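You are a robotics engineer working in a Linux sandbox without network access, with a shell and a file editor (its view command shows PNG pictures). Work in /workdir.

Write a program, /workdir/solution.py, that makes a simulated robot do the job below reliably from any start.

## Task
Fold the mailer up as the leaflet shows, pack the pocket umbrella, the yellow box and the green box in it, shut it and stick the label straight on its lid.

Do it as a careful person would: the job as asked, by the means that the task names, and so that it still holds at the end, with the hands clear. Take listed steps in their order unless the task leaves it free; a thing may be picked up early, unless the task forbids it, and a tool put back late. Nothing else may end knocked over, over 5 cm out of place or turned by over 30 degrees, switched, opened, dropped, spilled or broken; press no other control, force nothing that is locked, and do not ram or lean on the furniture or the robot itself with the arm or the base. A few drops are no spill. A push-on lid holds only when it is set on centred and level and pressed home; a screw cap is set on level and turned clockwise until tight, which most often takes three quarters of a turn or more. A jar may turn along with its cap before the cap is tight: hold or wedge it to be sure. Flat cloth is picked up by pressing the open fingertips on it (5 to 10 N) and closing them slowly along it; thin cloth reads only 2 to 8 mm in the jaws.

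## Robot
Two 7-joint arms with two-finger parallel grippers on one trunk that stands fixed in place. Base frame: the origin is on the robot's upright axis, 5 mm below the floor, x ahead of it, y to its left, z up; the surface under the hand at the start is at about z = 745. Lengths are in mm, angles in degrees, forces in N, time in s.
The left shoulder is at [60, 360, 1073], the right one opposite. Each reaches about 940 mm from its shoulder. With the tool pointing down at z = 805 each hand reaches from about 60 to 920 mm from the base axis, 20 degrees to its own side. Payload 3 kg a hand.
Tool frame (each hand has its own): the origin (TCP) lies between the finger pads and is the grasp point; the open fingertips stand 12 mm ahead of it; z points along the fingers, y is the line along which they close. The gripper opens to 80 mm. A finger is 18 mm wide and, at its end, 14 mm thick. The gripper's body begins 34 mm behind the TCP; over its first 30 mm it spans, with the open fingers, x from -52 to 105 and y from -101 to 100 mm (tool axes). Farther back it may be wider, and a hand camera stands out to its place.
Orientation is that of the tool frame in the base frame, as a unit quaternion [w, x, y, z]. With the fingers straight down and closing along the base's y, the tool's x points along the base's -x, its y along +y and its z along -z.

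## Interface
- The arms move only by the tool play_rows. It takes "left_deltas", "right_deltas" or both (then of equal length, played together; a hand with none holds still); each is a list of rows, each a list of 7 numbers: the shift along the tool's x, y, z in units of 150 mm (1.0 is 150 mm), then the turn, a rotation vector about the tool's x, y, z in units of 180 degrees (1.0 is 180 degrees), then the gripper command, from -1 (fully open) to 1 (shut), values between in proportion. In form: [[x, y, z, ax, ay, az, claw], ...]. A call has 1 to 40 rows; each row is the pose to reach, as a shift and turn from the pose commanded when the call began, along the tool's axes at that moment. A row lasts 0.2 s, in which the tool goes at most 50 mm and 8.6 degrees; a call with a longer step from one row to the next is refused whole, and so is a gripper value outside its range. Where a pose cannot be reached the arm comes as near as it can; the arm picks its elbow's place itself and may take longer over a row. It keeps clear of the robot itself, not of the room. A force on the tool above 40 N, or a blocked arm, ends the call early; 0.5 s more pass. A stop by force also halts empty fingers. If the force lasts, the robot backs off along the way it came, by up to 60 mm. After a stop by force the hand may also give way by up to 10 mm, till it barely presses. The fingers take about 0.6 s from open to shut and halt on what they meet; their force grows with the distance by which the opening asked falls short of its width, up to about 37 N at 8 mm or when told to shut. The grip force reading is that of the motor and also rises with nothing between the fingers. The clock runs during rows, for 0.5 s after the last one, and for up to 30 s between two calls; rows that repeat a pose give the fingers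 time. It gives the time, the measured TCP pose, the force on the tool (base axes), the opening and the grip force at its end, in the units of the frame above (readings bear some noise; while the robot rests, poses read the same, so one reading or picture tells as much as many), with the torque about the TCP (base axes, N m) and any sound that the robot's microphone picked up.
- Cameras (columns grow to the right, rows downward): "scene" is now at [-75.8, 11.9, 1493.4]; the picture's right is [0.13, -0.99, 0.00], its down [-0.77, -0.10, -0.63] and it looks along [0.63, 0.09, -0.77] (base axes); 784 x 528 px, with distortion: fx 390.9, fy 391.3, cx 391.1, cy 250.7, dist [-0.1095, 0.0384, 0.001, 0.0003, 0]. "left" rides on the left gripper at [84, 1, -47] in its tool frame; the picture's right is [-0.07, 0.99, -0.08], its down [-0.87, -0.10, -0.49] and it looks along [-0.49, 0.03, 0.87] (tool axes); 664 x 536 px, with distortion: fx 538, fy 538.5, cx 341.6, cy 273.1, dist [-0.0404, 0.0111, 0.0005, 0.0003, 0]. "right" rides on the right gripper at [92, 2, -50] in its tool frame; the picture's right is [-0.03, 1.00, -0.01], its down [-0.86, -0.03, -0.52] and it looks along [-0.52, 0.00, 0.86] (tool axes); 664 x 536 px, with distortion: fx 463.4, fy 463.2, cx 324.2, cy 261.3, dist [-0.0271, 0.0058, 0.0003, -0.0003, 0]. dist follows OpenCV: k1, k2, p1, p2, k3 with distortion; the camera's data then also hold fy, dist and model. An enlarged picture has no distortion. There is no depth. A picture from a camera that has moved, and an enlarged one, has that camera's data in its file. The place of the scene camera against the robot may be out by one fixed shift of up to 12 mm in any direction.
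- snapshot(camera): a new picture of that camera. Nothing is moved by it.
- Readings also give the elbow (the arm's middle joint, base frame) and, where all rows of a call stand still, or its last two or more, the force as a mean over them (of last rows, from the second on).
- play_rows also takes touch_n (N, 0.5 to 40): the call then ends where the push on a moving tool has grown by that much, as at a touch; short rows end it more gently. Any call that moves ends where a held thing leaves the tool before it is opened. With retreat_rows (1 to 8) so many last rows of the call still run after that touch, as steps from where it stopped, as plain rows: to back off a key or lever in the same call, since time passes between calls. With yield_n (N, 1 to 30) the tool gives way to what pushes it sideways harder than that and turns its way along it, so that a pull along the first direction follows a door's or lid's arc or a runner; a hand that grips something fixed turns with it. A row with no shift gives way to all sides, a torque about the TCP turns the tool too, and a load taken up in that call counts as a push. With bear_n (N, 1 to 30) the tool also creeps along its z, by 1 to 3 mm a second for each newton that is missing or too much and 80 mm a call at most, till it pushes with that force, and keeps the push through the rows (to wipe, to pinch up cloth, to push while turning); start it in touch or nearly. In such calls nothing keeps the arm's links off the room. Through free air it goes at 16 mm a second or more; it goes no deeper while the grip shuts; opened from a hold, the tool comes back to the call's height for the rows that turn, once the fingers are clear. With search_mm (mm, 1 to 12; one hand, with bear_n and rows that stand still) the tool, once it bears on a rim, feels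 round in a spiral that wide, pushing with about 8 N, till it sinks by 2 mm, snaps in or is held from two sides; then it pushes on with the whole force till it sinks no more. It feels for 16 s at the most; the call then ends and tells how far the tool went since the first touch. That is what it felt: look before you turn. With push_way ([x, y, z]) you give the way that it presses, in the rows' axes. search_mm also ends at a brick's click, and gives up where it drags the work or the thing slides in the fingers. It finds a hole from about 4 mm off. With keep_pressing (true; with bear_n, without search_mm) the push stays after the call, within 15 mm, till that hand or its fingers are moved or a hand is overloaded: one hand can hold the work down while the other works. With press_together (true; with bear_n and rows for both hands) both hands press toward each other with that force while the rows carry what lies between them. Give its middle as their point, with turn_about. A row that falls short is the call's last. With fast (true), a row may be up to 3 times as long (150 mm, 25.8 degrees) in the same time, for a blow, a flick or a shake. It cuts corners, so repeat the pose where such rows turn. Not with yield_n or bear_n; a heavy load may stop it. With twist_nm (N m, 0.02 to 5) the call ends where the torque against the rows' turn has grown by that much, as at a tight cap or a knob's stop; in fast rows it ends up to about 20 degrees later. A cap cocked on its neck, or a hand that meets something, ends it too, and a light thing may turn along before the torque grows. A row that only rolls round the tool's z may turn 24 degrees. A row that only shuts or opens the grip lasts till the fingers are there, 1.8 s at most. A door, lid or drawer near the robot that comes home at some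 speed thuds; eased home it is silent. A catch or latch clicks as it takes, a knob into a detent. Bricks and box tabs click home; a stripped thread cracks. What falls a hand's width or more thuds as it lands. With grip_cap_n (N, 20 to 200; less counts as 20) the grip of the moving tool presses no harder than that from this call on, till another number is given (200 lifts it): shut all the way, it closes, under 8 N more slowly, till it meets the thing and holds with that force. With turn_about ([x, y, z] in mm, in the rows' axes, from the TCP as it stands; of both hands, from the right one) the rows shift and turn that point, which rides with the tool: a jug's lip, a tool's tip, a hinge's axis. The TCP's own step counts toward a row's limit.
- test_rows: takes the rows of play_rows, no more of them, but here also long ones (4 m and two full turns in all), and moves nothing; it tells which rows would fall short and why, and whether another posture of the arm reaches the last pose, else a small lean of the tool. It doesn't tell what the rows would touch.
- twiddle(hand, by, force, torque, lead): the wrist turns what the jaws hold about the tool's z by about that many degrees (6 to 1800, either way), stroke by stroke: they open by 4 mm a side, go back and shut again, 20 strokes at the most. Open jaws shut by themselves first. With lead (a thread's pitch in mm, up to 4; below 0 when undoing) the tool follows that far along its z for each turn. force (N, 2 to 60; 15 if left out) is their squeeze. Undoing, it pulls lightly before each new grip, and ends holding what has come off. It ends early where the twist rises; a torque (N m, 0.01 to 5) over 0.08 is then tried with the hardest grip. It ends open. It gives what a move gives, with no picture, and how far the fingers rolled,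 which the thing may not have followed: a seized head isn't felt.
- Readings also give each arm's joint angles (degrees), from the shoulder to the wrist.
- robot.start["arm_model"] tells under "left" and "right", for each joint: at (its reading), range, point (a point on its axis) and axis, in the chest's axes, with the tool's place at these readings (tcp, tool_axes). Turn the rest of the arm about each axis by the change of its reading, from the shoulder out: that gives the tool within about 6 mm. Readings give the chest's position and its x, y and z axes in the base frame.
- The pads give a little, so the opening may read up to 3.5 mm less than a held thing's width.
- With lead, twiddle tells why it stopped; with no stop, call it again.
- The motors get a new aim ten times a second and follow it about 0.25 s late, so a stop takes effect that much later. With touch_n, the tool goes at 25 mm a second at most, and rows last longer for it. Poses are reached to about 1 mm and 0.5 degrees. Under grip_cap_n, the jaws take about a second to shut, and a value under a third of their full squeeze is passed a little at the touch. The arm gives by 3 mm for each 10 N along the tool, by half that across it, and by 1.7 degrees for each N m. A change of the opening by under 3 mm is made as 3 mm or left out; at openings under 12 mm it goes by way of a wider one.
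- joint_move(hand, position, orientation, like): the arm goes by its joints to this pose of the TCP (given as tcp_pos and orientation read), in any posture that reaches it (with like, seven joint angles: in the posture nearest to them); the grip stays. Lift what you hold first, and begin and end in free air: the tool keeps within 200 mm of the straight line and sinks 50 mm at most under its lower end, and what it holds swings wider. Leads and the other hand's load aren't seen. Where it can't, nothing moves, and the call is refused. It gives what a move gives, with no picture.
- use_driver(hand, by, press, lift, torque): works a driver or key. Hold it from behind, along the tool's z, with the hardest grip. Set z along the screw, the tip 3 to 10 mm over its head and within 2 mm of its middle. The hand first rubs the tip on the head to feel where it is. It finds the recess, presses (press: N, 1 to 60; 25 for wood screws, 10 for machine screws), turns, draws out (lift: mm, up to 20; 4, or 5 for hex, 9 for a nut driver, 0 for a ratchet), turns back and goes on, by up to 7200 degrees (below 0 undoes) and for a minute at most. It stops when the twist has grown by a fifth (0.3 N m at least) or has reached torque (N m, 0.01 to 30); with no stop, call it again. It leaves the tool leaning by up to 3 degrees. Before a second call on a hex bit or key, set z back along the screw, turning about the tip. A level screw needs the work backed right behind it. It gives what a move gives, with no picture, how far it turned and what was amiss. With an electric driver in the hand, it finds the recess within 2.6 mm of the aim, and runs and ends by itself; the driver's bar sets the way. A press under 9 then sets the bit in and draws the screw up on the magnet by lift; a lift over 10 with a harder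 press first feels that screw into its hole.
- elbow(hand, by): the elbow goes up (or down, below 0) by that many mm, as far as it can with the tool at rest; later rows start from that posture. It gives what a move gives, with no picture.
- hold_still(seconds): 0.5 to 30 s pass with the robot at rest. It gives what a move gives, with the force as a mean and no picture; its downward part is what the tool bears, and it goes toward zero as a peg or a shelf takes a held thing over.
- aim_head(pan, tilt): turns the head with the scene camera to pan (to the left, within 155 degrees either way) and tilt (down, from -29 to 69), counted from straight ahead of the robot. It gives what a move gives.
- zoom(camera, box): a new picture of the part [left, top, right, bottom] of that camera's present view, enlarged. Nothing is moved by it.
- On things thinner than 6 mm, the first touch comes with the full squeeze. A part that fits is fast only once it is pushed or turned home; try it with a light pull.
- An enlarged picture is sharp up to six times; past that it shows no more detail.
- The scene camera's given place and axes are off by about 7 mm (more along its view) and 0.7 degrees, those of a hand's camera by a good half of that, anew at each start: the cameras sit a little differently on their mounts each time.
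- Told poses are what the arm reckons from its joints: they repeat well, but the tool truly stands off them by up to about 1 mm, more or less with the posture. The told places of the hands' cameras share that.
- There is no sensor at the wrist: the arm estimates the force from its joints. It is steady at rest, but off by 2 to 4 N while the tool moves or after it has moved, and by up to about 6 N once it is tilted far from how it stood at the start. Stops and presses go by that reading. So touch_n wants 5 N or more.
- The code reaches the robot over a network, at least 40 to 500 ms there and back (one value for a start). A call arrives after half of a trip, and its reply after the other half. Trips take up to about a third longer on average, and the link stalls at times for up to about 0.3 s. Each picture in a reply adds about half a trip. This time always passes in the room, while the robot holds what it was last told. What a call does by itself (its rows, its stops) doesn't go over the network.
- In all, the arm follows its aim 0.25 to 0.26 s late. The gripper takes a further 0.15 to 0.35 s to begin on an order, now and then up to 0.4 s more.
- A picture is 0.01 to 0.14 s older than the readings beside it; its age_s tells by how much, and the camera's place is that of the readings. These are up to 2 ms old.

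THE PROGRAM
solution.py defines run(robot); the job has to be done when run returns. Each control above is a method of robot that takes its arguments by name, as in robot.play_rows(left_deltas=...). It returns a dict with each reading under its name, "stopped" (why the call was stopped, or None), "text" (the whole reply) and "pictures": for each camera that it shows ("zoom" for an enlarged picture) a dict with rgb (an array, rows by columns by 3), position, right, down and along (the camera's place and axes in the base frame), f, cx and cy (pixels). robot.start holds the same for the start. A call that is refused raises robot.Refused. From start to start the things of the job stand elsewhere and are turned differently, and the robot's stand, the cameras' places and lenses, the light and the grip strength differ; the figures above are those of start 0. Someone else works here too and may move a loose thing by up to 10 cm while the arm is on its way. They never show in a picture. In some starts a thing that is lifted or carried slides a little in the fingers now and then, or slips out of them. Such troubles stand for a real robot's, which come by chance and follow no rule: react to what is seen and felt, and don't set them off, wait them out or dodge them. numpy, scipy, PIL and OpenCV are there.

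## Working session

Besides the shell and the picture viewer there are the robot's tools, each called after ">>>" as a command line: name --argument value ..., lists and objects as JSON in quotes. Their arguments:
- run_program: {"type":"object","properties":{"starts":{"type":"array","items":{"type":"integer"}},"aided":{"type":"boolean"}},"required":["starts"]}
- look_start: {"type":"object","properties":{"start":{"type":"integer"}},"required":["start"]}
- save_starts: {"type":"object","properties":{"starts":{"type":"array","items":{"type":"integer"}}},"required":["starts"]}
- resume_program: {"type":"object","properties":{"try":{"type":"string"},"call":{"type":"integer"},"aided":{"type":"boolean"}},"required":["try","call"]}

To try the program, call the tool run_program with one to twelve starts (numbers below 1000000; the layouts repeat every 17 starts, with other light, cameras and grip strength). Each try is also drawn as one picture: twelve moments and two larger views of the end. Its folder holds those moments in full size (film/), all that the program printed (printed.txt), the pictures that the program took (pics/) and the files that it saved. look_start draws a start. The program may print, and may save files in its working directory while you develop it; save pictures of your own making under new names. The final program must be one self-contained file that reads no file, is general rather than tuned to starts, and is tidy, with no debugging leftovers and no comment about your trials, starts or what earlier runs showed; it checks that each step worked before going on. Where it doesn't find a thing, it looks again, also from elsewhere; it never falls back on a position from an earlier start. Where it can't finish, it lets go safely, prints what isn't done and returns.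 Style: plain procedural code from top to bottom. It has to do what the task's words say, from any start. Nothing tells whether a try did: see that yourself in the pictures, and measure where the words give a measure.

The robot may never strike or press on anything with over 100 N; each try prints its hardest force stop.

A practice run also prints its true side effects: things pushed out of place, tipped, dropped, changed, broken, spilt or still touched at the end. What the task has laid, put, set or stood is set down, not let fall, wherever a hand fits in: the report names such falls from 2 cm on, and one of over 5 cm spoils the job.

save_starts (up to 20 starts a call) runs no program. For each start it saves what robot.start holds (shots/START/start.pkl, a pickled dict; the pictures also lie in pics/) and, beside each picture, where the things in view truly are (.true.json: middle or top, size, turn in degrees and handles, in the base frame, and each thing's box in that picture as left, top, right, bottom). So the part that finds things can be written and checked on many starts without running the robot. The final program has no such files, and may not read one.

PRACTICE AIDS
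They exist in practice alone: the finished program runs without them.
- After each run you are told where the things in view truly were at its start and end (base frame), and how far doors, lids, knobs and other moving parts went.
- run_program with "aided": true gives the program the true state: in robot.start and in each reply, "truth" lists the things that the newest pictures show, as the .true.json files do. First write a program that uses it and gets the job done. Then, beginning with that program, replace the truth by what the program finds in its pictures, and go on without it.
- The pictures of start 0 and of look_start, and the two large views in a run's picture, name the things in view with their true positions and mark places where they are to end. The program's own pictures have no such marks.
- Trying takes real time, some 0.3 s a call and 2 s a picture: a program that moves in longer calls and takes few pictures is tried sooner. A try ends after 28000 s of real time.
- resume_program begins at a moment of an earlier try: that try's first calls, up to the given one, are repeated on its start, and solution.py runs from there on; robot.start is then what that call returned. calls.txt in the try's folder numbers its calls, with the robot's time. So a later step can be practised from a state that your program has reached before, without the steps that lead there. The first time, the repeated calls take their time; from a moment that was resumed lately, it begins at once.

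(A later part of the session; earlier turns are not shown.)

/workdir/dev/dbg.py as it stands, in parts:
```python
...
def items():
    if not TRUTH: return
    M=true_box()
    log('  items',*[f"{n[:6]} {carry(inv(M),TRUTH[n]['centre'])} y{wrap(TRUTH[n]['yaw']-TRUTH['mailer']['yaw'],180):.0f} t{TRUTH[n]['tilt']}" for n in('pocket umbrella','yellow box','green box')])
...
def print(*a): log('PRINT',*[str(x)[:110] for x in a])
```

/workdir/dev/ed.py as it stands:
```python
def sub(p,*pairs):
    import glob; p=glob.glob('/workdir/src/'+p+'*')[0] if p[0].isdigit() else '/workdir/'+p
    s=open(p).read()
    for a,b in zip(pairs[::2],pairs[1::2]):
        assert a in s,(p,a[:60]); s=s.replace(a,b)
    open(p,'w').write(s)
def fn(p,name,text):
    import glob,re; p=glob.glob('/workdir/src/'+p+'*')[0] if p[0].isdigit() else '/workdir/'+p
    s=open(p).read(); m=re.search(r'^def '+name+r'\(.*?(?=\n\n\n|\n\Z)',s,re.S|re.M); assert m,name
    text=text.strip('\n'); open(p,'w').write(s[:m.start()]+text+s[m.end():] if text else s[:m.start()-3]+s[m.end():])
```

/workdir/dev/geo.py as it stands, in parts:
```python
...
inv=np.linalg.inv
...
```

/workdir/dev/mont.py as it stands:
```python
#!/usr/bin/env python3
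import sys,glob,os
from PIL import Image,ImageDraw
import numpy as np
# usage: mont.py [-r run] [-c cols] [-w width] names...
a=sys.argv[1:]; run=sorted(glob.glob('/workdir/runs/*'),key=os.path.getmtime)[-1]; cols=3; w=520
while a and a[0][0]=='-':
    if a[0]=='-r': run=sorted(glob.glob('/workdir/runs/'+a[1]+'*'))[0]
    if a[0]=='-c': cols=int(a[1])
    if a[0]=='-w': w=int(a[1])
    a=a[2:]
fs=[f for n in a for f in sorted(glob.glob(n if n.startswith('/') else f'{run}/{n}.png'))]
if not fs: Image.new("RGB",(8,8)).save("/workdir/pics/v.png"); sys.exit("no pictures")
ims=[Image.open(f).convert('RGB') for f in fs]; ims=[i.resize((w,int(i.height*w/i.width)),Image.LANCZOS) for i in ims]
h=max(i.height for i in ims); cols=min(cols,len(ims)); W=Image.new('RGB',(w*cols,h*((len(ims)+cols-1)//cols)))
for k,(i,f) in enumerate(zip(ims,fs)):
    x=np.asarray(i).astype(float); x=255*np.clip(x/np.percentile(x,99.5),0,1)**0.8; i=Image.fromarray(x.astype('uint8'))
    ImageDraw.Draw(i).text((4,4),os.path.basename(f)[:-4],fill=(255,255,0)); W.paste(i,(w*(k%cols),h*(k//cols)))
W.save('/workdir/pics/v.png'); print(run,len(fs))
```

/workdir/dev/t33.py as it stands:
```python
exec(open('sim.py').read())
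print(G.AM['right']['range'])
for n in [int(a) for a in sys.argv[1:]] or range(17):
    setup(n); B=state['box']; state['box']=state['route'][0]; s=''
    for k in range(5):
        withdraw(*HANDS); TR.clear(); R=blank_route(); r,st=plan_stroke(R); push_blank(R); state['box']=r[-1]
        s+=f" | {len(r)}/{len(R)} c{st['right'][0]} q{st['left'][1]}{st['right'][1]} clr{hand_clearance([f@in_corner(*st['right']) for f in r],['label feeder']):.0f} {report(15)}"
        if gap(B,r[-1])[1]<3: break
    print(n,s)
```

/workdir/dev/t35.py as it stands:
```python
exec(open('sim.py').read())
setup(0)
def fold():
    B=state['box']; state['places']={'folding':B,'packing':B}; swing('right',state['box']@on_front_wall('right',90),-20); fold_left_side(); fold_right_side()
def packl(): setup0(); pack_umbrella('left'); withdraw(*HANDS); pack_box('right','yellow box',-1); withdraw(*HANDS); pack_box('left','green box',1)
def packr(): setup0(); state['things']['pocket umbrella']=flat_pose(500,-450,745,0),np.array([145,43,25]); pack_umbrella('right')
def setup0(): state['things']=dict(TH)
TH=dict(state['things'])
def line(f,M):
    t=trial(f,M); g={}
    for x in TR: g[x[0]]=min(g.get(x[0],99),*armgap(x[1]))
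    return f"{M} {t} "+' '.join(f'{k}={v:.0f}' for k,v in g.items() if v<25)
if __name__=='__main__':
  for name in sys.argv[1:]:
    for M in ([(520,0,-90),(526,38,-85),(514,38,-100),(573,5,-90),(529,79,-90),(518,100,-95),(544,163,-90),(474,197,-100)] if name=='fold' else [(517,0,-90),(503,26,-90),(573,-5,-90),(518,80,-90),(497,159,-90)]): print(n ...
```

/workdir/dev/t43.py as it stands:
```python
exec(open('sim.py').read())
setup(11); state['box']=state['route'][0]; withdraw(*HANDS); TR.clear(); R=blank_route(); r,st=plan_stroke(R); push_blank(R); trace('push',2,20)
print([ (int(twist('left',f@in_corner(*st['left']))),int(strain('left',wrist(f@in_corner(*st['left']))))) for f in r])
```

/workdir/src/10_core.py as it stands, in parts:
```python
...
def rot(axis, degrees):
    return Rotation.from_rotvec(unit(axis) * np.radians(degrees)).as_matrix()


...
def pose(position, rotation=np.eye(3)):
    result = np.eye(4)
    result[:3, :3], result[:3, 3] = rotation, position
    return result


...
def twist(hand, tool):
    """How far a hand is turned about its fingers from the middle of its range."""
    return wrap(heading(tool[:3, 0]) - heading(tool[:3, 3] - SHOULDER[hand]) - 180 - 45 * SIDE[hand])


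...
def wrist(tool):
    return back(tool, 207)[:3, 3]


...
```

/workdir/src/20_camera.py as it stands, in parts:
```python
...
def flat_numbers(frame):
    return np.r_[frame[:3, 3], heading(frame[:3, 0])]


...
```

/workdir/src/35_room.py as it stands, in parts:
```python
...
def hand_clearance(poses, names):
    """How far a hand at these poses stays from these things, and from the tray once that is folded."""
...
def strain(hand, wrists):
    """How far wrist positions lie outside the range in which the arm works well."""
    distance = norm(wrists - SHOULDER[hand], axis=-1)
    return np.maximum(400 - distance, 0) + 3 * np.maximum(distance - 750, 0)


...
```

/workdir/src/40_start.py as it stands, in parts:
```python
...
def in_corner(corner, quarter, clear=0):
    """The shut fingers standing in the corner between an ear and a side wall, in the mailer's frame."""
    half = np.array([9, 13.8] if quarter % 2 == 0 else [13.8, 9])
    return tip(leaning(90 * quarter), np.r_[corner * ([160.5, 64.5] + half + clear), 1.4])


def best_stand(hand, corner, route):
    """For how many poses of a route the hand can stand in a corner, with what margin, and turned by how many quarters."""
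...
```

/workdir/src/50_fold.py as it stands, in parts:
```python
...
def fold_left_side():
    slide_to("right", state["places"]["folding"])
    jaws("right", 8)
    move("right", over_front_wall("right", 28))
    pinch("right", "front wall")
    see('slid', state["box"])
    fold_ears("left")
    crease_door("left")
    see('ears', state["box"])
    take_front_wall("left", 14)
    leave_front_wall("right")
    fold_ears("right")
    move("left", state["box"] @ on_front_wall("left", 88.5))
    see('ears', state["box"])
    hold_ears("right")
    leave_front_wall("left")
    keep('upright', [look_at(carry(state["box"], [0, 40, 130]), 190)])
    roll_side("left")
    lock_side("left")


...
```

```bash
cd /workdir/dev; python3 - <<'E'
exec(open('/workdir/dev/ed.py').read())
fn('40','best_stand','''def best_stand(hand, corner, route):
    """For how many poses of a route the hand can stand in a corner, with what margin, and turned by how many quarters."""
    stands = []
    for quarter in range(4):
        pairs = [[frame @ in_corner(corner, quarter, clear) for clear in (0, 7)] for frame in route]
        turned, strained, room = np.transpose([(abs(twist(hand, pair[0])), strain(hand, wrist(pair[0])),
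                                                hand_clearance(pair, ["label feeder"])) for pair in pairs])
        margins = np.minimum(np.minimum(155 - turned, 30) - strained / 5, room - 5)
        count = np.argmax(np.r_[margins < 0, True])
        stands.append((count, (margins - turned / 20)[:count].min(initial=30), quarter))
    return max(stands)
''')
E
python3 t33.py;  python3 t43.py | tail -3
```

```text
[[-164.0, 164.0], [-99.0, 99.0], [-164.0, 164.0], [6.0, 174.0], [-164.0, 164.0], [-33.0, 179.0], [-209.0, 119.0]]
0  | 8/8 c[ 1 -1] q20 clr50 {}
1  | 9/9 c[1 1] q23 clr50 {}
2  | 22/41 c[-1  1] q30 clr16 {} | 25/25 c[1 1] q20 clr50 {'push_blankLR lj4': 5}
3  | 12/12 c[ 1 -1] q20 clr50 {}
4  | 9/9 c[ 1 -1] q20 clr50 {}
5  | 14/34 c[-1  1] q31 clr50 {} | 25/25 c[1 1] q30 clr50 {}
6  | 19/19 c[1 1] q23 clr50 {'push_blankLR lj4': 1}
7  | 15/34 c[-1 -1] q13 clr50 {} | 25/25 c[ 1 -1] q23 clr29 {}
8  | 9/9 c[ 1 -1] q20 clr50 {}
9  | 11/11 c[ 1 -1] q20 clr50 {}
10  | 12/12 c[1 1] q20 clr50 {'push_blankLR lj4': 1}
11  | 19/24 c[ 1 -1] q12 clr17 {'push_blankLR lj4': 1, 'push_blankLR lerr': -4} | 12/12 c[ 1 -1] q20 clr19 {'push_blankLR lj4': 5}
12  | 10/40 c[-1  1] q12 clr50 {} | 16/35 c[-1 -1] q12 clr19 {} | 25/25 c[ 1 -1] q23 clr50 {}
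13  | 14/33 c[-1  1] q30 clr22 {} | 25/25 c[1 1] q30 clr50 {}
14  | 8/8 c[ 1 -1] q20 clr50 {'push_blankLR rj4': 4}
15  | 8/8 c[ 1 -1] q20 clr50 {}
16  | 11/13 c[1 1] q22 clr23 {} | 9/9 c[ 1 -1] q20 clr50 {}
push_blankLR [  11   27  -17  142 -145  -13  -10] [357 345 754] e0 [ 58  26  -8 141  18  12  95] [377 -29 754] e0 267
push_blankLR [  12   26  -19  142 -146  -14  -10] [359 349 762] e0 [ 58  24  -9 143  18  13  95] [376 -33 762] e0 275
[(-21, 115), (-21, 115), (-21, 115), (-21, 115), (-21, 115), (-26, 119), (-31, 121), (-37, 122), (-43, 118), (-51, 114), (-58, 115), (-65, 114), (-73, 113), (-78, 111), (-85, 110), (-91, 106), (-99, 101), (-102, 92), (-105, 81)]
```

```bash
cd /workdir/dev; python3 - <<'E'
exec(open('/workdir/dev/ed.py').read())
sub('40','(margins - turned / 20)[:count].min(initial=30), quarter','margins[:count].min(initial=30) - turned[:count].max(initial=0) / 20, quarter')
E
python3 t33.py 11 2 6; cd ..; dev/mk e28
```

```text
[[-164.0, 164.0], [-99.0, 99.0], [-164.0, 164.0], [6.0, 174.0], [-164.0, 164.0], [-33.0, 179.0], [-209.0, 119.0]]
11  | 19/24 c[ 1 -1] q22 clr17 {'push_blankLR lj4': 1, 'push_blankLR lj6': 1} | 12/12 c[ 1 -1] q20 clr19 {'push_blankLR lj4': 5}
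2  | 22/41 c[-1  1] q00 clr16 {} | 25/25 c[1 1] q30 clr50 {'push_blankLR lj4': 5}
6  | 19/19 c[1 1] q23 clr50 {'push_blankLR lj4': 1}
```

>>> run_program --starts '[10,11,12,16,5,6]' --aided true

```text
start 10: the program ran to its end; ended at 751 s after 354 calls; force stops 1, the hardest at 47 N; side effects: um label is still touched; um box lid is still touched; picture: runs/112_start10/film.png
truly, at the start (base frame, mm): mailer middle [406.0, 46.0, 748.0], turned -75.0 degrees; pocket umbrella middle [410.0, 414.0, 760.0], turned -107.0 degrees; mailer inside top [410.0, 47.0, 750.0], turned -75.0 degrees; yellow box middle [516.0, 348.0, 758.0], turned 144.0 degrees; green box middle [302.0, -269.0, 759.0], turned -22.0 degrees; label middle [381.0, -331.0, 822.0], turned -113.0 degrees; label feeder middle [416.0, -346.0, 784.0], turned -113.0 degrees; mailer right inner wall middle [458.0, -143.0, 748.0], turned to 0.0 degrees (shut 90.0, open 0.0); mailer right back ear middle [526.0, -53.0, 748.0], turned to 0.0 degrees (shut 90.0, open 0.0); mailer right wall top middle [450.0, -113.0, 748.0], turned to 0.0 degrees (shut 90.0, open 0.0); mailer right lid wing middle [611.0, -15.0, 748.0], turned to 0.0 degrees (shut 90.0, open 0.0); mailer right outer wall middle [441.0, -81.0, 748.0], turned to 0.0 degrees (shut 90.0, open 0.0); mailer left lid wing middle [550.0, 204.0, 748.0], turned to 0.0 degrees (shut 90.0, open 0.0); leaflet middle [836.0, 6.0, 879.0], turned -97.0 degrees; mailer left back ear middle [458.0, 193.0, 748.0], turned to 0.0 degrees (shut 90.0, open 0.0); mailer left inner wall middle [354.0, 236.0, 748.0], turned to 0.0 degrees (shut 90.0, open 0.0)
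truly, at the end (base frame, mm): mailer middle [518.0, 9.0, 748.0], turned -88.0 degrees; label middle [521.0, -25.0, 830.0], turned -85.0 degrees; mailer lid middle [519.0, 9.0, 804.0], turned to 91.5 degrees (shut 90.0, open 0.0); mailer tuck flap middle [459.0, 8.0, 776.0], turned to 88.0 degrees (shut 90.0, open 0.0); mailer front wall middle [456.0, 8.0, 777.0], turned to 89.3 degrees (shut 90.0, open 0.0); mailer right wall top middle [521.0, -91.0, 806.0], turned to 89.3 degrees (shut 90.0, open 0.0); mailer right lid wing middle [521.0, -83.0, 782.0], turned to 88.9 degrees (shut 90.0, open 0.0); mailer right inner wall middle [521.0, -87.0, 778.0], turned to 90.0 degrees (shut 90.0, open 0.0); mailer right outer wall middle [521.0, -94.0, 777.0], turned to 89.5 degrees (shut 90.0, open 0.0); mailer back wall middle [579.0, 11.0, 777.0], turned to 90.7 degrees (shut 90.0, open 0.0); mailer left wall top middle [515.0, 110.0, 806.0], turned to 88.8 degrees (shut 90.0, open 0.0); mailer left inner wall middle [515.0, 106.0, 778.0], turned to 90.5 degrees (shut 90.0, open 0.0); mailer left outer wall middle [515.0, 113.0, 777.0], turned to 89.5 degrees (shut 90.0, open 0.0); label feeder middle [416.0, -346.0, 784.0], turned -113.0 degrees; leaflet middle [836.0, 6.0, 879.0], turned -97.0 degrees
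truly, parts that move: mailer right inner wall turns from 90 (shut) to 0 (open) degrees: 0 at the start, 0 to 108.3 on the way, 90 at the end; mailer right back ear turns from 90 (shut) to 0 (open) degrees: 0 at the start, 0 to 145.7 on the way, 89.5 at the end; mailer right wall top turns from 90 (shut) to 0 (open) degrees: 0 at the start, 0 to 99.1 on the way, 89.3 at the end; mailer right lid wing turns from 90 (shut) to 0 (open) degrees: 0 at the start, -0.2 to 119.8 on the way, 88.9 at the end; mailer right outer wall turns from 90 (shut) to 0 (open) degrees: 0 at the start, -0.1 to 90.5 on the way, 89.5 at the end; mailer left lid wing turns from 90 (shut) to 0 (open) degrees: 0 at the start, 0 to 120.7 on the way, 88.9 at the end; mailer left back ear turns from 90 (shut) to 0 (open) degrees: 0 at the start, 0 to 150.5 on the way, 89.5 at the end; mailer left inner wall turns from 90 (shut) to 0 (open) degrees: 0 at the start, -0.5 to 110.7 on the way, 90.5 at the end

start 11: the program ran to its end; ended at 406 s after 173 calls; force stops 1, the hardest at 48 N; side effects: um box left inner is still touched; um box right front ear is still touched; picture: runs/112_start11/film.png
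truly, at the start (base frame, mm): mailer middle [467.0, 166.0, 743.0], turned -2.0 degrees; pocket umbrella middle [528.0, 591.0, 754.0], turned 119.0 degrees; mailer inside top [467.0, 170.0, 744.0], turned -2.0 degrees; green box middle [323.0, -83.0, 753.0], turned -81.0 degrees; label middle [490.0, -182.0, 816.0], turned -85.0 degrees; mailer front wall middle [464.0, 76.0, 743.0], turned to 0.0 degrees (shut 90.0, open 0.0); mailer tuck flap middle [476.0, 431.0, 743.0], turned to -0.0 degrees (shut 90.0, open 0.0); mailer right front ear middle [591.0, 73.0, 743.0], turned to -0.0 degrees (shut 90.0, open 0.0); label feeder middle [527.0, -179.0, 779.0], turned -85.0 degrees; mailer lid middle [473.0, 346.0, 743.0], turned to -0.0 degrees (shut 90.0, open 0.0); mailer left front ear middle [337.0, 81.0, 743.0], turned to -0.0 degrees (shut 90.0, open 0.0); mailer left lid wing middle [360.0, 351.0, 743.0], turned to 0.0 degrees (shut 90.0, open 0.0); mailer right lid wing middle [587.0, 343.0, 743.0], turned to 0.0 degrees (shut 90.0, open 0.0); mailer right outer wall middle [600.0, 162.0, 743.0], turned to 0.0 degrees (shut 90.0, open 0.0); mailer right wall top middle [632.0, 161.0, 743.0], turned to 0.0 degrees (shut 90.0, open 0.0); mailer left outer wall middle [335.0, 171.0, 743.0], turned to 0.0 degrees (shut 90.0, open 0.0)
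truly, at the end (base frame, mm): mailer middle [477.0, 182.0, 743.0], turned -101.0 degrees; pocket umbrella middle [566.0, 643.0, 754.0], turned 119.0 degrees; mailer inside top [481.0, 182.0, 744.0], turned -101.0 degrees; yellow box middle [287.0, 550.0, 753.0], turned -53.0 degrees; label middle [490.0, -182.0, 816.0], turned -85.0 degrees; mailer left wall top middle [497.0, 280.0, 802.0], turned to 63.1 degrees (shut 90.0, open 0.0); mailer left outer wall middle [497.0, 283.0, 772.0], turned to 90.4 degrees (shut 90.0, open 0.0); mailer left inner wall middle [491.0, 250.0, 811.0], turned to 11.2 degrees (shut 90.0, open 0.0); mailer left front ear middle [438.0, 282.0, 780.0], turned to 112.3 degrees (shut 90.0, open 0.0); mailer right outer wall middle [451.0, 52.0, 743.0], turned to 0.3 degrees (shut 90.0, open 0.0); mailer right wall top middle [445.0, 21.0, 743.0], turned to 1.1 degrees (shut 90.0, open 0.0); mailer right inner wall middle [439.0, -10.0, 745.0], turned to 1.2 degrees (shut 90.0, open 0.0); mailer left lid wing middle [576.0, 278.0, 861.0], turned to -1.3 degrees (shut 90.0, open 0.0); mailer front wall middle [400.0, 198.0, 766.0], turned to 53.0 degrees (shut 90.0, open 0.0); mailer back wall middle [541.0, 170.0, 772.0], turned to 82.7 degrees (shut 90.0, open 0.0); mailer lid middle [553.0, 167.0, 860.0], turned to -1.0 degrees (shut 90.0, open 0.0)
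truly, parts that move: mailer front wall turns from 90 (shut) to 0 (open) degrees: 0 at the start, 0 to 89.1 on the way, 53 at the end; mailer tuck flap turns from 90 (shut) to 0 (open) degrees: -0 at the start, -0 to -0 on the way, 0 at the end; mailer right front ear turns from 90 (shut) to 0 (open) degrees: -0 at the start, -0 to 156.4 on the way, 106.7 at the end; mailer lid turns from 90 (shut) to 0 (open) degrees: -0 at the start, -1 to 5.5 on the way, -1 at the end; mailer left front ear turns from 90 (shut) to 0 (open) degrees: -0 at the start, -0 to 159.1 on the way, 112.3 at the end; mailer left lid wing turns from 90 (shut) to 0 (open) degrees: 0 at the start, -4.4 to 0.2 on the way, -1.3 at the end; mailer right lid wing turns from 90 (shut) to 0 (open) degrees: 0 at the start, 0 to 0.3 on the way, 0.3 at the end; mailer right outer wall turns from 90 (shut) to 0 (open) degrees: 0 at the start, -0.2 to 2.8 on the way, 0.3 at the end

start 12: the program ran to its end; ended at 335 s after 183 calls; force stops 0; side effects: none; picture: runs/112_start12/film.png
truly, at the start (base frame, mm): mailer middle [644.0, -81.0, 750.0], turned 69.0 degrees; pocket umbrella middle [554.0, 376.0, 762.0], turned -14.0 degrees; mailer inside top [640.0, -80.0, 752.0], turned 69.0 degrees; yellow box middle [574.0, 222.0, 760.0], turned 81.0 degrees; green box middle [447.0, -356.0, 760.0], turned -126.0 degrees; label middle [537.0, -423.0, 824.0], turned -80.0 degrees; mailer left back ear middle [516.0, -169.0, 750.0], turned to 0.0 degrees (shut 90.0, open 0.0); mailer right back ear middle [605.0, 69.0, 750.0], turned to 0.0 degrees (shut 90.0, open 0.0); mailer left inner wall middle [575.0, -265.0, 750.0], turned to 0.0 degrees (shut 90.0, open 0.0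); mailer left wall top middle [586.0, -235.0, 750.0], turned to 0.0 degrees (shut 90.0, open 0.0); mailer right lid wing middle [514.0, 89.0, 750.0], turned to 0.0 degrees (shut 90.0, open 0.0); mailer left lid wing middle [435.0, -124.0, 750.0], turned to 0.0 degrees (shut 90.0, open 0.0); mailer left outer wall middle [598.0, -205.0, 750.0], turned to 0.0 degrees (shut 90.0, open 0.0); mailer right wall top middle [702.0, 73.0, 750.0], turned to 0.0 degrees (shut 90.0, open 0.0); mailer right inner wall middle [713.0, 103.0, 750.0], turned to 0.0 degrees (shut 90.0, open 0.0); label feeder middle [574.0, -416.0, 786.0], turned -80.0 degrees
truly, at the end (base frame, mm): mailer middle [608.0, -68.0, 750.0], turned 56.0 degrees; pocket umbrella middle [552.0, 472.0, 762.0], turned -14.0 degrees; mailer inside top [605.0, -66.0, 752.0], turned 56.0 degrees; label middle [537.0, -423.0, 824.0], turned -80.0 degrees; mailer right front ear middle [754.0, -13.0, 750.0], turned to -0.0 degrees (shut 90.0, open 0.0); mailer left lid wing middle [395.0, -61.0, 750.0], turned to 0.0 degrees (shut 90.0, open 0.0); mailer right outer wall middle [683.0, 42.0, 750.0], turned to -0.0 degrees (shut 90.0, open 0.0); mailer left back ear middle [463.0, -124.0, 750.0], turned to 0.0 degrees (shut 90.0, open 0.0); mailer right wall top middle [701.0, 68.0, 750.0], turned to 0.0 degrees (shut 90.0, open 0.0); mailer right inner wall middle [718.0, 95.0, 750.0], turned to 0.1 degrees (shut 90.0, open 0.0); mailer front wall middle [683.0, -119.0, 750.0], turned to 0.0 degrees (shut 90.0, open 0.0); mailer right back ear middle [606.0, 87.0, 750.0], turned to 0.0 degrees (shut 90.0, open 0.0); mailer left outer wall middle [534.0, -178.0, 750.0], turned to 0.0 degrees (shut 90.0, open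 0.0); mailer lid middle [460.0, 32.0, 750.0], turned to 0.0 degrees (shut 90.0, open 0.0); mailer back wall middle [533.0, -17.0, 750.0], turned to -0.0 degrees (shut 90.0, open 0.0); mailer tuck flap middle [389.0, 80.0, 750.0], turned to 0.0 degrees (shut 90.0, open 0.0)
truly, parts that move: mailer left back ear turns from 90 (shut) to 0 (open) degrees: 0 at the start, 0 to 0 on the way, 0 at the end; mailer right back ear turns from 90 (shut) to 0 (open) degrees: 0 at the start, 0 to 0 on the way, 0 at the end; mailer left inner wall turns from 90 (shut) to 0 (open) degrees: 0 at the start, 0 to 0 on the way, 0 at the end; mailer left wall top turns from 90 (shut) to 0 (open) degrees: 0 at the start, 0 to 0 on the way, 0 at the end; mailer right lid wing turns from 90 (shut) to 0 (open) degrees: 0 at the start, 0 to 0 on the way, 0 at the end; mailer left lid wing turns from 90 (shut) to 0 (open) degrees: 0 at the start, 0 to 0 on the way, 0 at the end; mailer left outer wall turns from 90 (shut) to 0 (open) degrees: 0 at the start, 0 to 0 on the way, 0 at the end; mailer right wall top turns from 90 (shut) to 0 (open) degrees: 0 at the start, 0 to 0.1 on the way, 0 at the end

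start 16: the program ran to its end; ended at 242 s after 147 calls; force stops 0; side effects: um box front is still touched; picture: runs/112_start16/film.png
truly, at the start (base frame, mm): mailer middle [478.0, -62.0, 739.0], turned -60.0 degrees; pocket umbrella middle [548.0, 335.0, 750.0], turned 126.0 degrees; mailer inside top [481.0, -60.0, 740.0], turned -60.0 degrees; yellow box middle [476.0, -403.0, 749.0], turned 175.0 degrees; green box middle [513.0, 198.0, 749.0], turned -43.0 degrees; label middle [593.0, -342.0, 812.0], turned -63.0 degrees; label feeder middle [627.0, -325.0, 775.0], turned -63.0 degrees; mailer right inner wall middle [577.0, -232.0, 739.0], turned to 0.0 degrees (shut 90.0, open 0.0); mailer right front ear middle [465.0, -217.0, 739.0], turned to -0.0 degrees (shut 90.0, open 0.0); mailer right wall top middle [561.0, -205.0, 739.0], turned to 0.0 degrees (shut 90.0, open 0.0); mailer left lid wing middle [576.0, 127.0, 739.0], turned to 0.0 degrees (shut 90.0, open 0.0); mailer right outer wall middle [545.0, -177.0, 739.0], turned to 0.0 degrees (shut 90.0, open 0.0); mailer tuck flap middle [706.0, 72.0, 739.0], turned to -0.0 degrees (shut 90.0, open 0.0); mailer left back ear middle [490.0, 93.0, 739.0], turned to 0.0 degrees (shut 90.0, open 0.0); mailer lid middle [632.0, 29.0, 739.0], turned to -0.0 degrees (shut 90.0, open 0.0); mailer right back ear middle [619.0, -127.0, 739.0], turned to 0.0 degrees (shut 90.0, open 0.0)
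truly, at the end (base frame, mm): mailer middle [525.0, 40.0, 742.0], turned -93.0 degrees; pocket umbrella middle [545.0, 477.0, 750.0], turned 126.0 degrees; mailer inside top [529.0, 40.0, 743.0], turned -93.0 degrees; yellow box middle [446.0, -472.0, 749.0], turned 175.0 degrees; green box middle [659.0, 364.0, 749.0], turned -43.0 degrees; label middle [593.0, -342.0, 812.0], turned -63.0 degrees; mailer right front ear middle [449.0, -83.0, 772.0], turned to -0.0 degrees (shut 90.0, open 0.0); mailer front wall middle [456.0, 44.0, 773.0], turned to 70.7 degrees (shut 90.0, open 0.0); mailer right outer wall middle [517.0, -92.0, 743.0], turned to 0.8 degrees (shut 90.0, open 0.0); mailer right inner wall middle [513.0, -156.0, 743.0], turned to 0.0 degrees (shut 90.0, open 0.0); mailer back wall middle [608.0, 35.0, 759.0], turned to 46.1 degrees (shut 90.0, open 0.0); mailer left front ear middle [464.0, 171.0, 772.0], turned to 0.0 degrees (shut 90.0, open 0.0); mailer left inner wall middle [537.0, 236.0, 742.0], turned to -0.1 degrees (shut 90.0, open 0.0); mailer left outer wall middle [533.0, 172.0, 742.0], turned to -0.0 degrees (shut 90.0, open 0.0); mailer right lid wing middle [668.0, -82.0, 819.0], turned to 0.4 degrees (shut 90.0, open 0.0); mailer left wall top middle [535.0, 205.0, 742.0], turned to -0.1 degrees (shut 90.0, open 0.0)
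truly, parts that move: mailer right inner wall turns from 90 (shut) to 0 (open) degrees: 0 at the start, 0 to 0 on the way, 0 at the end; mailer right front ear turns from 90 (shut) to 0 (open) degrees: -0 at the start, -0 to -0 on the way, -0 at the end; mailer right wall top turns from 90 (shut) to 0 (open) degrees: 0 at the start, 0 to 0 on the way, 0 at the end; mailer left lid wing turns from 90 (shut) to 0 (open) degrees: 0 at the start, 0 to 0.2 on the way, 0.2 at the end; mailer right outer wall turns from 90 (shut) to 0 (open) degrees: 0 at the start, -0.2 to 0.8 on the way, 0.8 at the end; mailer tuck flap turns from 90 (shut) to 0 (open) degrees: -0 at the start, -0 to -0 on the way, 0 at the end; mailer left back ear turns from 90 (shut) to 0 (open) degrees: 0 at the start, 0 to 0.1 on the way, 0.1 at the end; mailer lid turns from 90 (shut) to 0 (open) degrees: -0 at the start, -1 to 3.4 on the way, -1 at the end

start 5: the program ran to its end; ended at 1001 s after 419 calls; force stops 0; side effects: none; picture: runs/112_start5/film.png
truly, at the start (base frame, mm): mailer middle [593.0, 94.0, 734.0], turned 141.0 degrees; pocket umbrella middle [637.0, 312.0, 746.0], turned -77.0 degrees; mailer inside top [590.0, 91.0, 736.0], turned 141.0 degrees; yellow box middle [490.0, 294.0, 744.0], turned -143.0 degrees; green box middle [586.0, -468.0, 746.0], turned -23.0 degrees; label middle [758.0, -387.0, 808.0], turned -117.0 degrees; mailer left lid wing middle [567.0, -118.0, 734.0], turned to 0.0 degrees (shut 90.0, open 0.0); mailer right front ear middle [550.0, 243.0, 734.0], turned to -0.0 degrees (shut 90.0, open 0.0); label feeder middle [792.0, -404.0, 770.0], turned -117.0 degrees; mailer tuck flap middle [426.0, -112.0, 734.0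], turned to -0.0 degrees (shut 90.0, open 0.0); mailer left back ear middle [636.0, -55.0, 734.0], turned to 0.0 degrees (shut 90.0, open 0.0); mailer right wall top middle [464.0, 197.0, 734.0], turned to 0.0 degrees (shut 90.0, open 0.0); mailer right outer wall middle [490.0, 177.0, 734.0], turned to 0.0 degrees (shut 90.0, open 0.0); mailer right inner wall middle [440.0, 217.0, 734.0], turned to 0.0 degrees (shut 90.0, open 0.0); mailer front wall middle [649.0, 164.0, 734.0], turned to 0.0 degrees (shut 90.0, open 0.0); mailer lid middle [480.0, -46.0, 734.0], turned to -0.0 degrees (shut 90.0, open 0.0)
truly, at the end (base frame, mm): label middle [522.0, -34.0, 792.0], turned -89.0 degrees
truly, parts that move: mailer left lid wing turns from 90 (shut) to 0 (open) degrees: 0 at the start, -0.5 to 119.1 on the way, 88.9 at the end; mailer right front ear turns from 90 (shut) to 0 (open) degrees: -0 at the start, -0.1 to 156.2 on the way, 89.5 at the end; mailer tuck flap turns from 90 (shut) to 0 (open) degrees: -0 at the start, -0.3 to 114.2 on the way, 88 at the end; mailer left back ear turns from 90 (shut) to 0 (open) degrees: 0 at the start, 0 to 150.9 on the way, 89.5 at the end; mailer right wall top turns from 90 (shut) to 0 (open) degrees: 0 at the start, 0 to 99.2 on the way, 88.9 at the end; mailer right outer wall turns from 90 (shut) to 0 (open) degrees: 0 at the start, -0.6 to 90.5 on the way, 89.5 at the end; mailer right inner wall turns from 90 (shut) to 0 (open) degrees: 0 at the start, 0 to 109 on the way, 90.4 at the end; mailer front wall turns from 90 (shut) to 0 (open) degrees: 0 at the start, 0 to 89.7 on the way, 89.4 at the end

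start 6: the program ran to its end; ended at 180 s after 110 calls; force stops 0; side effects: none; picture: runs/112_start6/film.png
truly, at the start (base frame, mm): mailer middle [528.0, -36.0, 751.0], turned -25.0 degrees; pocket umbrella middle [555.0, 336.0, 763.0], turned 100.0 degrees; mailer inside top [530.0, -33.0, 753.0], turned -25.0 degrees; yellow box middle [526.0, -251.0, 761.0], turned -72.0 degrees; green box middle [449.0, 327.0, 761.0], turned -53.0 degrees; label middle [624.0, -331.0, 825.0], turned -70.0 degrees; mailer front wall middle [490.0, -118.0, 751.0], turned to 0.0 degrees (shut 90.0, open 0.0); mailer right front ear middle [605.0, -171.0, 751.0], turned to -0.0 degrees (shut 90.0, open 0.0); label feeder middle [660.0, -318.0, 787.0], turned -70.0 degrees; mailer tuck flap middle [641.0, 203.0, 751.0], turned to -0.0 degrees (shut 90.0, open 0.0); mailer right outer wall middle [648.0, -93.0, 751.0], turned to 0.0 degrees (shut 90.0, open 0.0); mailer right wall top middle [677.0, -107.0, 751.0], turned to 0.0 degrees (shut 90.0, open 0.0); mailer left front ear middle [375.0, -63.0, 751.0], turned to -0.0 degrees (shut 90.0, open 0.0); mailer right inner wall middle [706.0, -120.0, 751.0], turned to 0.0 degrees (shut 90.0, open 0.0); mailer left lid wing middle [503.0, 176.0, 751.0], turned to 0.0 degrees (shut 90.0, open 0.0); mailer lid middle [605.0, 126.0, 751.0], turned to -0.0 degrees (shut 90.0, open 0.0)
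truly, at the end (base frame, mm): mailer middle [371.0, 60.0, 751.0], turned -79.0 degrees; pocket umbrella middle [577.0, 498.0, 763.0], turned 101.0 degrees; mailer inside top [375.0, 60.0, 753.0], turned -79.0 degrees; yellow box middle [453.0, -428.0, 761.0], turned -71.0 degrees; label middle [624.0, -331.0, 825.0], turned -70.0 degrees; mailer right back ear middle [483.0, -48.0, 752.0], turned to 0.6 degrees (shut 90.0, open 0.0); mailer left inner wall middle [334.0, 253.0, 751.0], turned to 0.0 degrees (shut 90.0, open 0.0); mailer left wall top middle [340.0, 221.0, 751.0], turned to -0.0 degrees (shut 90.0, open 0.0); mailer left front ear middle [260.0, 168.0, 751.0], turned to 0.0 degrees (shut 90.0, open 0.0); mailer right wall top middle [403.0, -102.0, 751.0], turned to 0.0 degrees (shut 90.0, open 0.0); mailer left outer wall middle [346.0, 190.0, 751.0], turned to 0.0 degrees (shut 90.0, open 0.0); mailer right inner wall middle [409.0, -134.0, 751.0], turned to 0.0 degrees (shut 90.0, open 0.0); mailer right outer wall middle [396.0, -71.0, 751.0], turned to 0.0 degrees (shut 90.0, open 0.0); mailer right lid wing middle [570.0, -18.0, 751.0], turned to 0.0 degrees (shut 90.0, open 0.0); mailer left back ear middle [435.0, 201.0, 751.0], turned to 0.0 degrees (shut 90.0, open 0.0); mailer right front ear middle [308.0, -82.0, 751.0], turned to 0.0 degrees (shut 90.0, open 0.0)
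truly, parts that move: mailer front wall turns from 90 (shut) to 0 (open) degrees: 0 at the start, 0 to 0 on the way, 0 at the end; mailer right front ear turns from 90 (shut) to 0 (open) degrees: -0 at the start, -0 to -0 on the way, 0 at the end; mailer tuck flap turns from 90 (shut) to 0 (open) degrees: -0 at the start, -0 to -0 on the way, -0 at the end; mailer right outer wall turns from 90 (shut) to 0 (open) degrees: 0 at the start, 0 to 0 on the way, 0 at the end; mailer right wall top turns from 90 (shut) to 0 (open) degrees: 0 at the start, 0 to 0 on the way, 0 at the end; mailer left front ear turns from 90 (shut) to 0 (open) degrees: -0 at the start, -0 to -0 on the way, 0 at the end; mailer right inner wall turns from 90 (shut) to 0 (open) degrees: 0 at the start, 0 to 0 on the way, 0 at the end; mailer left lid wing turns from 90 (shut) to 0 (open) degrees: 0 at the start, 0 to 0 on the way, 0 at the end
```

```bash
cd /workdir; T=14 W=260 dev/lg
```

```text
/workdir/runs/112_start10
#31 cal [408.  47. -74.] 0 err [-0.4  2.   0.7  0.9]
[40 survey] [68 clear_room] #72 blank [408.  47. -74.] 0.89 err [-0.3  2.1  0.7  0.9]
#85 blank [365.  69. -96.] 0.91 err [-0.7  0.8  0.7  0.3]
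[85 turn_blank] [102 raise_walls] [164 fold_left_side] [198 fold_right_side]   items pocket [-2. 26. 16.] y2 t0 yellow [ 51. -25.  14.] y1 t0 green  [-45. -26.  15.] y0 t0
[272 pack] #336 locate [520.   5. -88.] 0.54 err [-0.9  1.6  0.7 -0. ]
[336 shut] #342 label on box [ 330.  -148.6   75.   -25. ] 0 [821.0, 823.0] 0.65 err [-1.   4.  -0.5  0.4]
held 0.44 [ 0.1 -3.5  0.  -1.3]
 #352 lay_label l e[22.3  4.9] F[ 0  3 -2] g0.2[  5  25  32 129  95  22 -55] stopped in row 11 (left hand): force at 47 N (the  
EXC Trouble('the left arm stopped: stopped in row 11 (left hand): the force on the tool passed its limit at 47 N (the readings are from after the stop); the commanded pose is now the measured one') [('run', 1740), ('steps', 1723), ('lay_label', 1566), ('move',
#354 pic 11exc lid=91.5 wR=88.9 flap=88.0 ('at', [-4, -1, 0], 0)
/workdir/runs/112_start11
#29 cal [469. 167.  -2.] 0 err [1.7 0.6 1.2 0.4]
[44 survey] [74 clear_room] #78 blank [469. 167.  -2.] 0.92 err [1.7 0.7 1.2 0.5]
#91 blank [380. 157. -60.] 0.89 err [1.9 1.8 1.2 0.8]
#104 blank [334. 121. -83.] 0.89 err [1.2 2.5 1.2 0.2]
[104 turn_blank] [120 raise_walls]  #171 roll_side l e[34.  27.9] F[ 2 -2  8] g52.8[ -6  14  10 145  47  30 -49] stopped in row 11 (left hand): force at 48 N (the  
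EXC Trouble('the left arm stopped: stopped in row 11 (left hand): the force on the tool passed its limit at 48 N (the readings are from after the stop); the commanded pose is now the measured one') [('run', 1740), ('steps', 1723), ('fold_left_side', 1284), ('r
#173 pic 02exc b=82.7 f=53.0 feL=112.3 H3L=11.2 H2L=63.0 ('at', [13, 4, -1], 0)
/workdir/runs/112_start12
#29 cal [644. -82.  69.] 0 err [-1.2  0.1  1.2  0.3]
[38 survey] again green box
[92 clear_room] #96 blank [644. -82.  69.] 0.87 err [-1.  -0.2  1.2  0.3]
#109 blank [621. -97.  65.] 0.88 err [-1.2  0.4  1.2 -0.3]
#122 blank [614. -73.  59.] 0.89 err [-1.8  0.1  1.2 -0.1]
#135 blank [615. -66.  58.] 0.89 err [-1.2 -0.   1.2 -0.1]
#148 blank [612. -68.  57.] 0.88 err [-1.1 -0.2  1.2  0.1]
#161 blank [609. -69.  56.] 0.89 err [-1.2  0.2  1.2 -0.6]
#174 blank [609. -69.  56.] 0.89 err [-0.9 -0.1  1.2 -0.1]
EXC Trouble('the blank could not be turned') [('run', 1740), ('steps', 1723), ('turn_blank', 1059)]
#183 pic 02exc  ('at', [0, 1, 0], 0)
/workdir/runs/112_start16
#31 cal [477. -62. -60.] 0 err [-0.2 -0.5  0.9  0.5]
[40 survey] again yellow box
[94 clear_room] #98 blank [478. -62. -60.] 0.85 err [-0.1 -0.5  0.9  0.5]
#111 blank [439.  51. -80.] 0.87 err [-0.  -0.5  0.9  0.4]
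#124 blank [437.  70. -85.] 0.89 err [-0.5 -0.2  0.9  0.3]
[124 turn_blank] [140 raise_walls] EXC Refused('row 1 steps farther than a row can; nothing moved') [('run', 1740), ('steps', 1723), ('fold_left_side', 1270), ('move', 205), ('go', 1654), ('go', 147), ('f', 1640), ('call', 68), ('_answer', 54)]
#147 pic 02exc b=46.1 f=70.7 ('at', [5, 14, -3], 3)
/workdir/runs/112_start5
#29 cal [592.  94. 141.] 0 err [1.  0.3 0.6 0.1]
[38 survey] [79 clear_room] #83 blank [592.  95. 141.] 0.93 err [ 0.8 -0.1  0.6  0.1]
#96 blank [517. 110. 179.] 0.88 err [ 0.2 -0.1  0.6  0.3]
#110 blank [521.  72. -90.] 0.86 err [-0.8 -0.3  0.6 -0.4]
[110 turn_blank] [124 raise_walls] [188 fold_left_side] [224 fold_right_side]   items pocket [-1. 23. 16.] y-2 t0 yellow [ 50. -25.  14.] y0 t0 green  [-42. -24.  16.] y0 t0
[298 pack] [360 shut] #366 label on box [388.1 225.6  75.  -29. ] 0 [807.0, 809.0] 0.8 err [-1.1 -1.4  1.2  0.5]
held 0.61 [-0.5  0.3  0.   1.3]
[385 lay_label] #387 label on box [26.1  2.1 59.  -1. ] 2 [790.0, 794.0] 1.0 err [ 0.1  0.8  1.6 -0.8]
#417 label on box [27.1  2.1 59.  -1. ] 2 [790.0, 794.0] 1.0 err [-1.   0.8  1.6 -0.9]
[419 press_label] 
/workdir/runs/112_start6
#29 cal [529. -35. -24.] 0 err [0.8 1.3 0.7 0.8]
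[38 survey] again green box
 #59 park l e[44.2  1.8] F[-1 -2 -1] g29.3[ -9   8  -3 157   0  16 -74] stopped in row 9 (left hand): the held thing left  
PRINT Trying again: the left arm stopped: stopped in row 9 (left hand): the held thing left the tool; the commanded 
[97 clear_room] #101 blank [529. -35. -24.] 0.93 err [0.8 1.4 0.7 0.8]
 #108 push_blank l e[10.3  3.4] F[ 0 -2 -2] g0.0[ -1   6  16 173 -47   3 -21] r e[6.6 0.4] F[0 0 0] g0.0[ 44  24  -9 137  13  19  15] out of reach ['left hand out of reach, approached as far as the arm can: row 2 (row 2: joint 4 at its end (1 is at the shoulde
EXC Trouble('the arms stopped: out of reach') [('run', 1740), ('steps', 1723), ('turn_blank', 1058), ('push_blank', 1041), ('both', 213)]
#110 pic 02exc  ('at', [-183, 22, -55], 0)
```

```bash
cd /workdir; ls pics | head -50; ls runs/112_start11 runs/112_start10; python3 dev/mont.py -c 3 -w 520 runs/112_start10/11exc0.png runs/112_start11/01upright0.png runs/112_start11/02exc0.png runs/112_start16/*exc0.png $(ls runs/112_start5/*laid0.png | tail -1) $(ls runs/112_start5/*locate0.png | tail -1)
```

```text
m0.png
m1.png
m2.png
v.png
runs/112_start10:
01upright0.png
01upright0.view
02locate0.png
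02locate0.view
03locate0.png
03locate0.view
04locate0.png
04locate0.view
05locate0.png
05locate0.view
06locate0.png
06locate0.view
07locate0.png
07locate0.view
08locate0.png
08locate0.view
09locate0.png
09locate0.view
10held0.png
10held0.view
11exc0.png
11exc0.view
calls.txt
clear_room.state
film
film.png
fold_left_side.state
fold_right_side.state
log.txt
pack.state
pics
printed.txt
raise_walls.state
shut.state
solution.py
survey.state
turn_blank.state

runs/112_start11:
01upright0.png
01upright0.view
02exc0.png
02exc0.view
calls.txt
clear_room.state
film
film.png
log.txt
pics
printed.txt
raise_walls.state
solution.py
survey.state
turn_blank.stateno pictures
```

View /workdir/pics/v.png

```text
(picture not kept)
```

```bash
cd /workdir; R=/workdir/runs; python3 dev/mont.py -c 3 -w 520 $R/112_start10/11exc0.png $R/112_start11/01upright0.png $R/112_start11/02exc0.png $R/112_start16/*exc0.png $(ls $R/112_start5/*laid0.png | tail -1) $(ls $R/112_start5/*locate0.png | tail -1); ls runs/077*/ | head -30
```

```text
/workdir/runs/112_start5 6
01a.pkl
01a.png
02b.pkl
02b.png
03c.pkl
03c.png
04d.pkl
04d.png
05e.pkl
05e.png
06f.pkl
06f.png
calls.txt
film
film.png
log.txt
pics
printed.txt
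solution.py
```

View /workdir/pics/v.png

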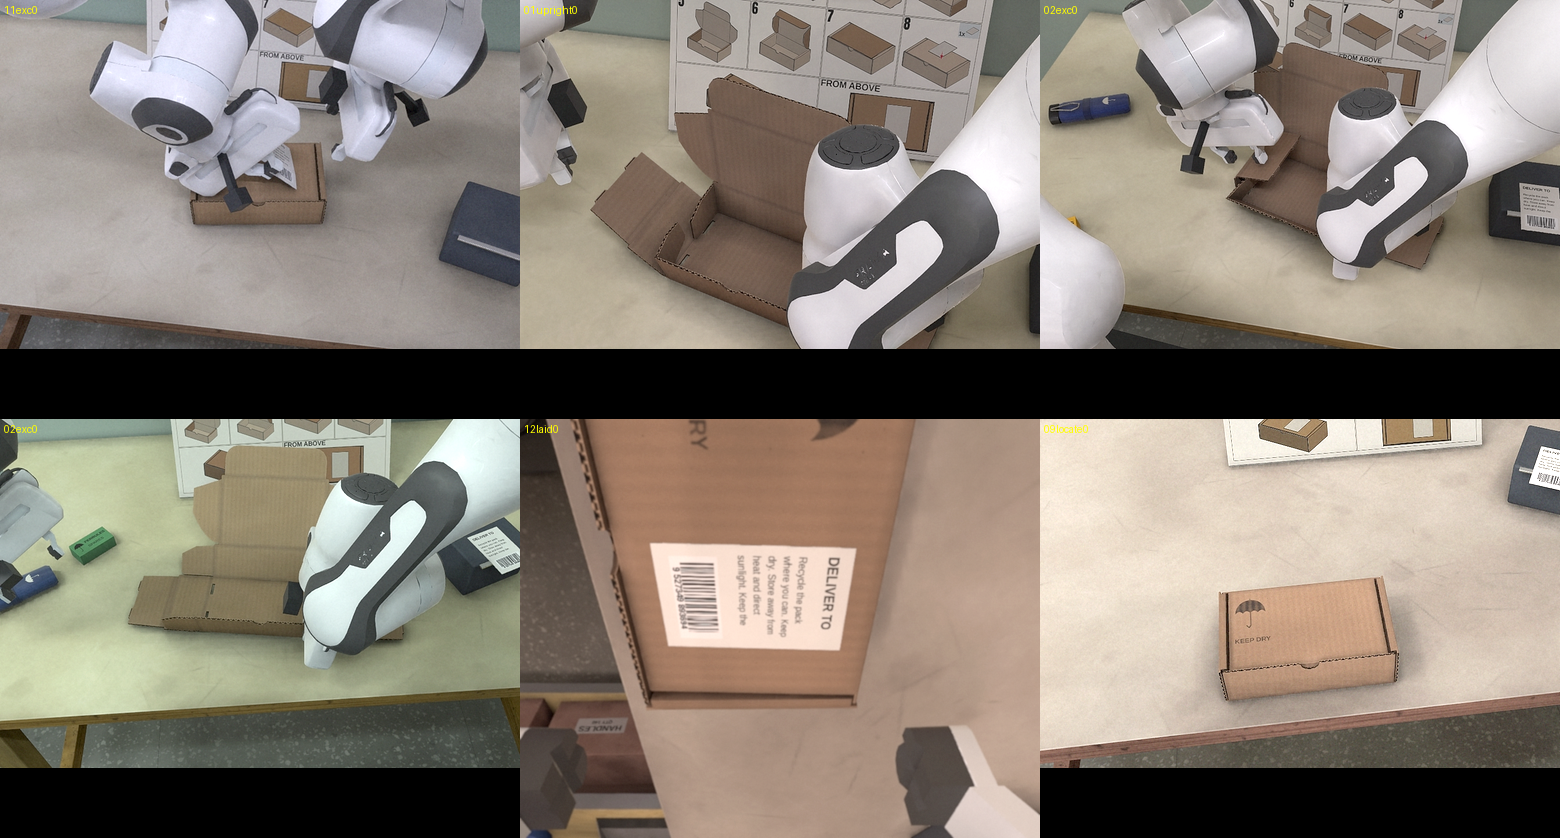

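```bash
cd /workdir/dev; cat > t44.py <<'E'
exec(open('off.py').read())
import glob
for f in sorted(glob.glob('/workdir/runs/11[012]_*/01upright0.view')):
    v,r,T=pickle.load(open(f,'rb')); t=T['mailer']; M=pose([*t['centre'][:2],t['foot_top_z'][0]],rot(Z,t['yaw']))
    print(f[14:25],flat_numbers(inv(v['state']['box'])@M).round(1),t['tilt'],{k[7:]:x['now'] for k,x in T.items() if 'now' in x and x['now']>3},np.round(np.array(r['right_wrist_force'])@M[:3,:3]))
E
python3 t44.py | sed 's/ wall//g;s/left /L/g;s/right /R/g;s/ ear/E/g' | tr -d "'"; sed -i 's/^    jaws("right", 8)$/    #A/;s/^    move("right", over_front_wall("right", 28))$/    #B/' ../src/50_fold.py; python3 t35.py fold
```

```text
111_start13 [ 1.8 -0.1 -0.6  0. ] 0 {RfrontE: 88.3, LbackE: 82.8, back: 48.3, RbackE: 86.1, Louter: 32.1, front: 87.8, LfrontE: 83.1} [ 1.  2. 13.]
111_start15 [ 3.   0.5 -0.9  0. ] 0 {LfrontE: 80.2, Louter: 23.1, LbackE: 80.3, front: 88.0, back: 47.9, RfrontE: 89.3, RbackE: 87.1} [ 4. -0. 19.]
112_start10 [-6.3  1.2 -0.7 -0. ] 1 {RbackE: 77.2, LbackE: 77.6, RfrontE: 81.7, Louter: 25.6, back: 48.1, LfrontE: 82.7, front: 88.1} [-0.  0. 15.]
112_start11 [-8.7  3.1 -1.2 -1. ] 0 {front: 74.2, RfrontE: 91.0, LfrontE: 83.1, Louter: 32.8, LbackE: 87.9, back: 49.7, RbackE: 77.5} [-1.  2. 12.]
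112_start5/ [-1.9  0.5 -0.6  0. ] 0 {RfrontE: 81.7, LbackE: 77.8, front: 88.0, back: 48.8, Louter: 15.6, RbackE: 82.5, LfrontE: 82.5} [ 1. -1. 15.]
fold (520, 0, -90)   9/16j4  take_front_wallL=9 leave_front_wallR=9 fold_earsR=23
fold (526, 38, -85)  -1/13j4  take_front_wallL=-0 leave_front_wallR=-1 fold_earsR=24
fold (514, 38, -100)  23/15j4  take_front_wallL=24 leave_front_wallR=23
fold (573, 5, -90)   9/24j4  take_front_wallL=9 leave_front_wallR=9
fold (529, 79, -90)  10/12j4  take_front_wallL=12 leave_front_wallR=10
fold (518, 100, -95)   9/10j4  take_front_wallL=11 leave_front_wallR=9 fold_earsR=16
fold (544, 163, -90)   5/11j4  take_front_wallL=7 leave_front_wallR=5 fold_earsR=22
fold (474, 197, -100) -16/ 4j4  fold_earsL=2 take_front_wallL=-14 leave_front_wallR=-16 fold_earsR=8 fold_left_sideL=11 roll_sideL=15 lock_sideL=20
```

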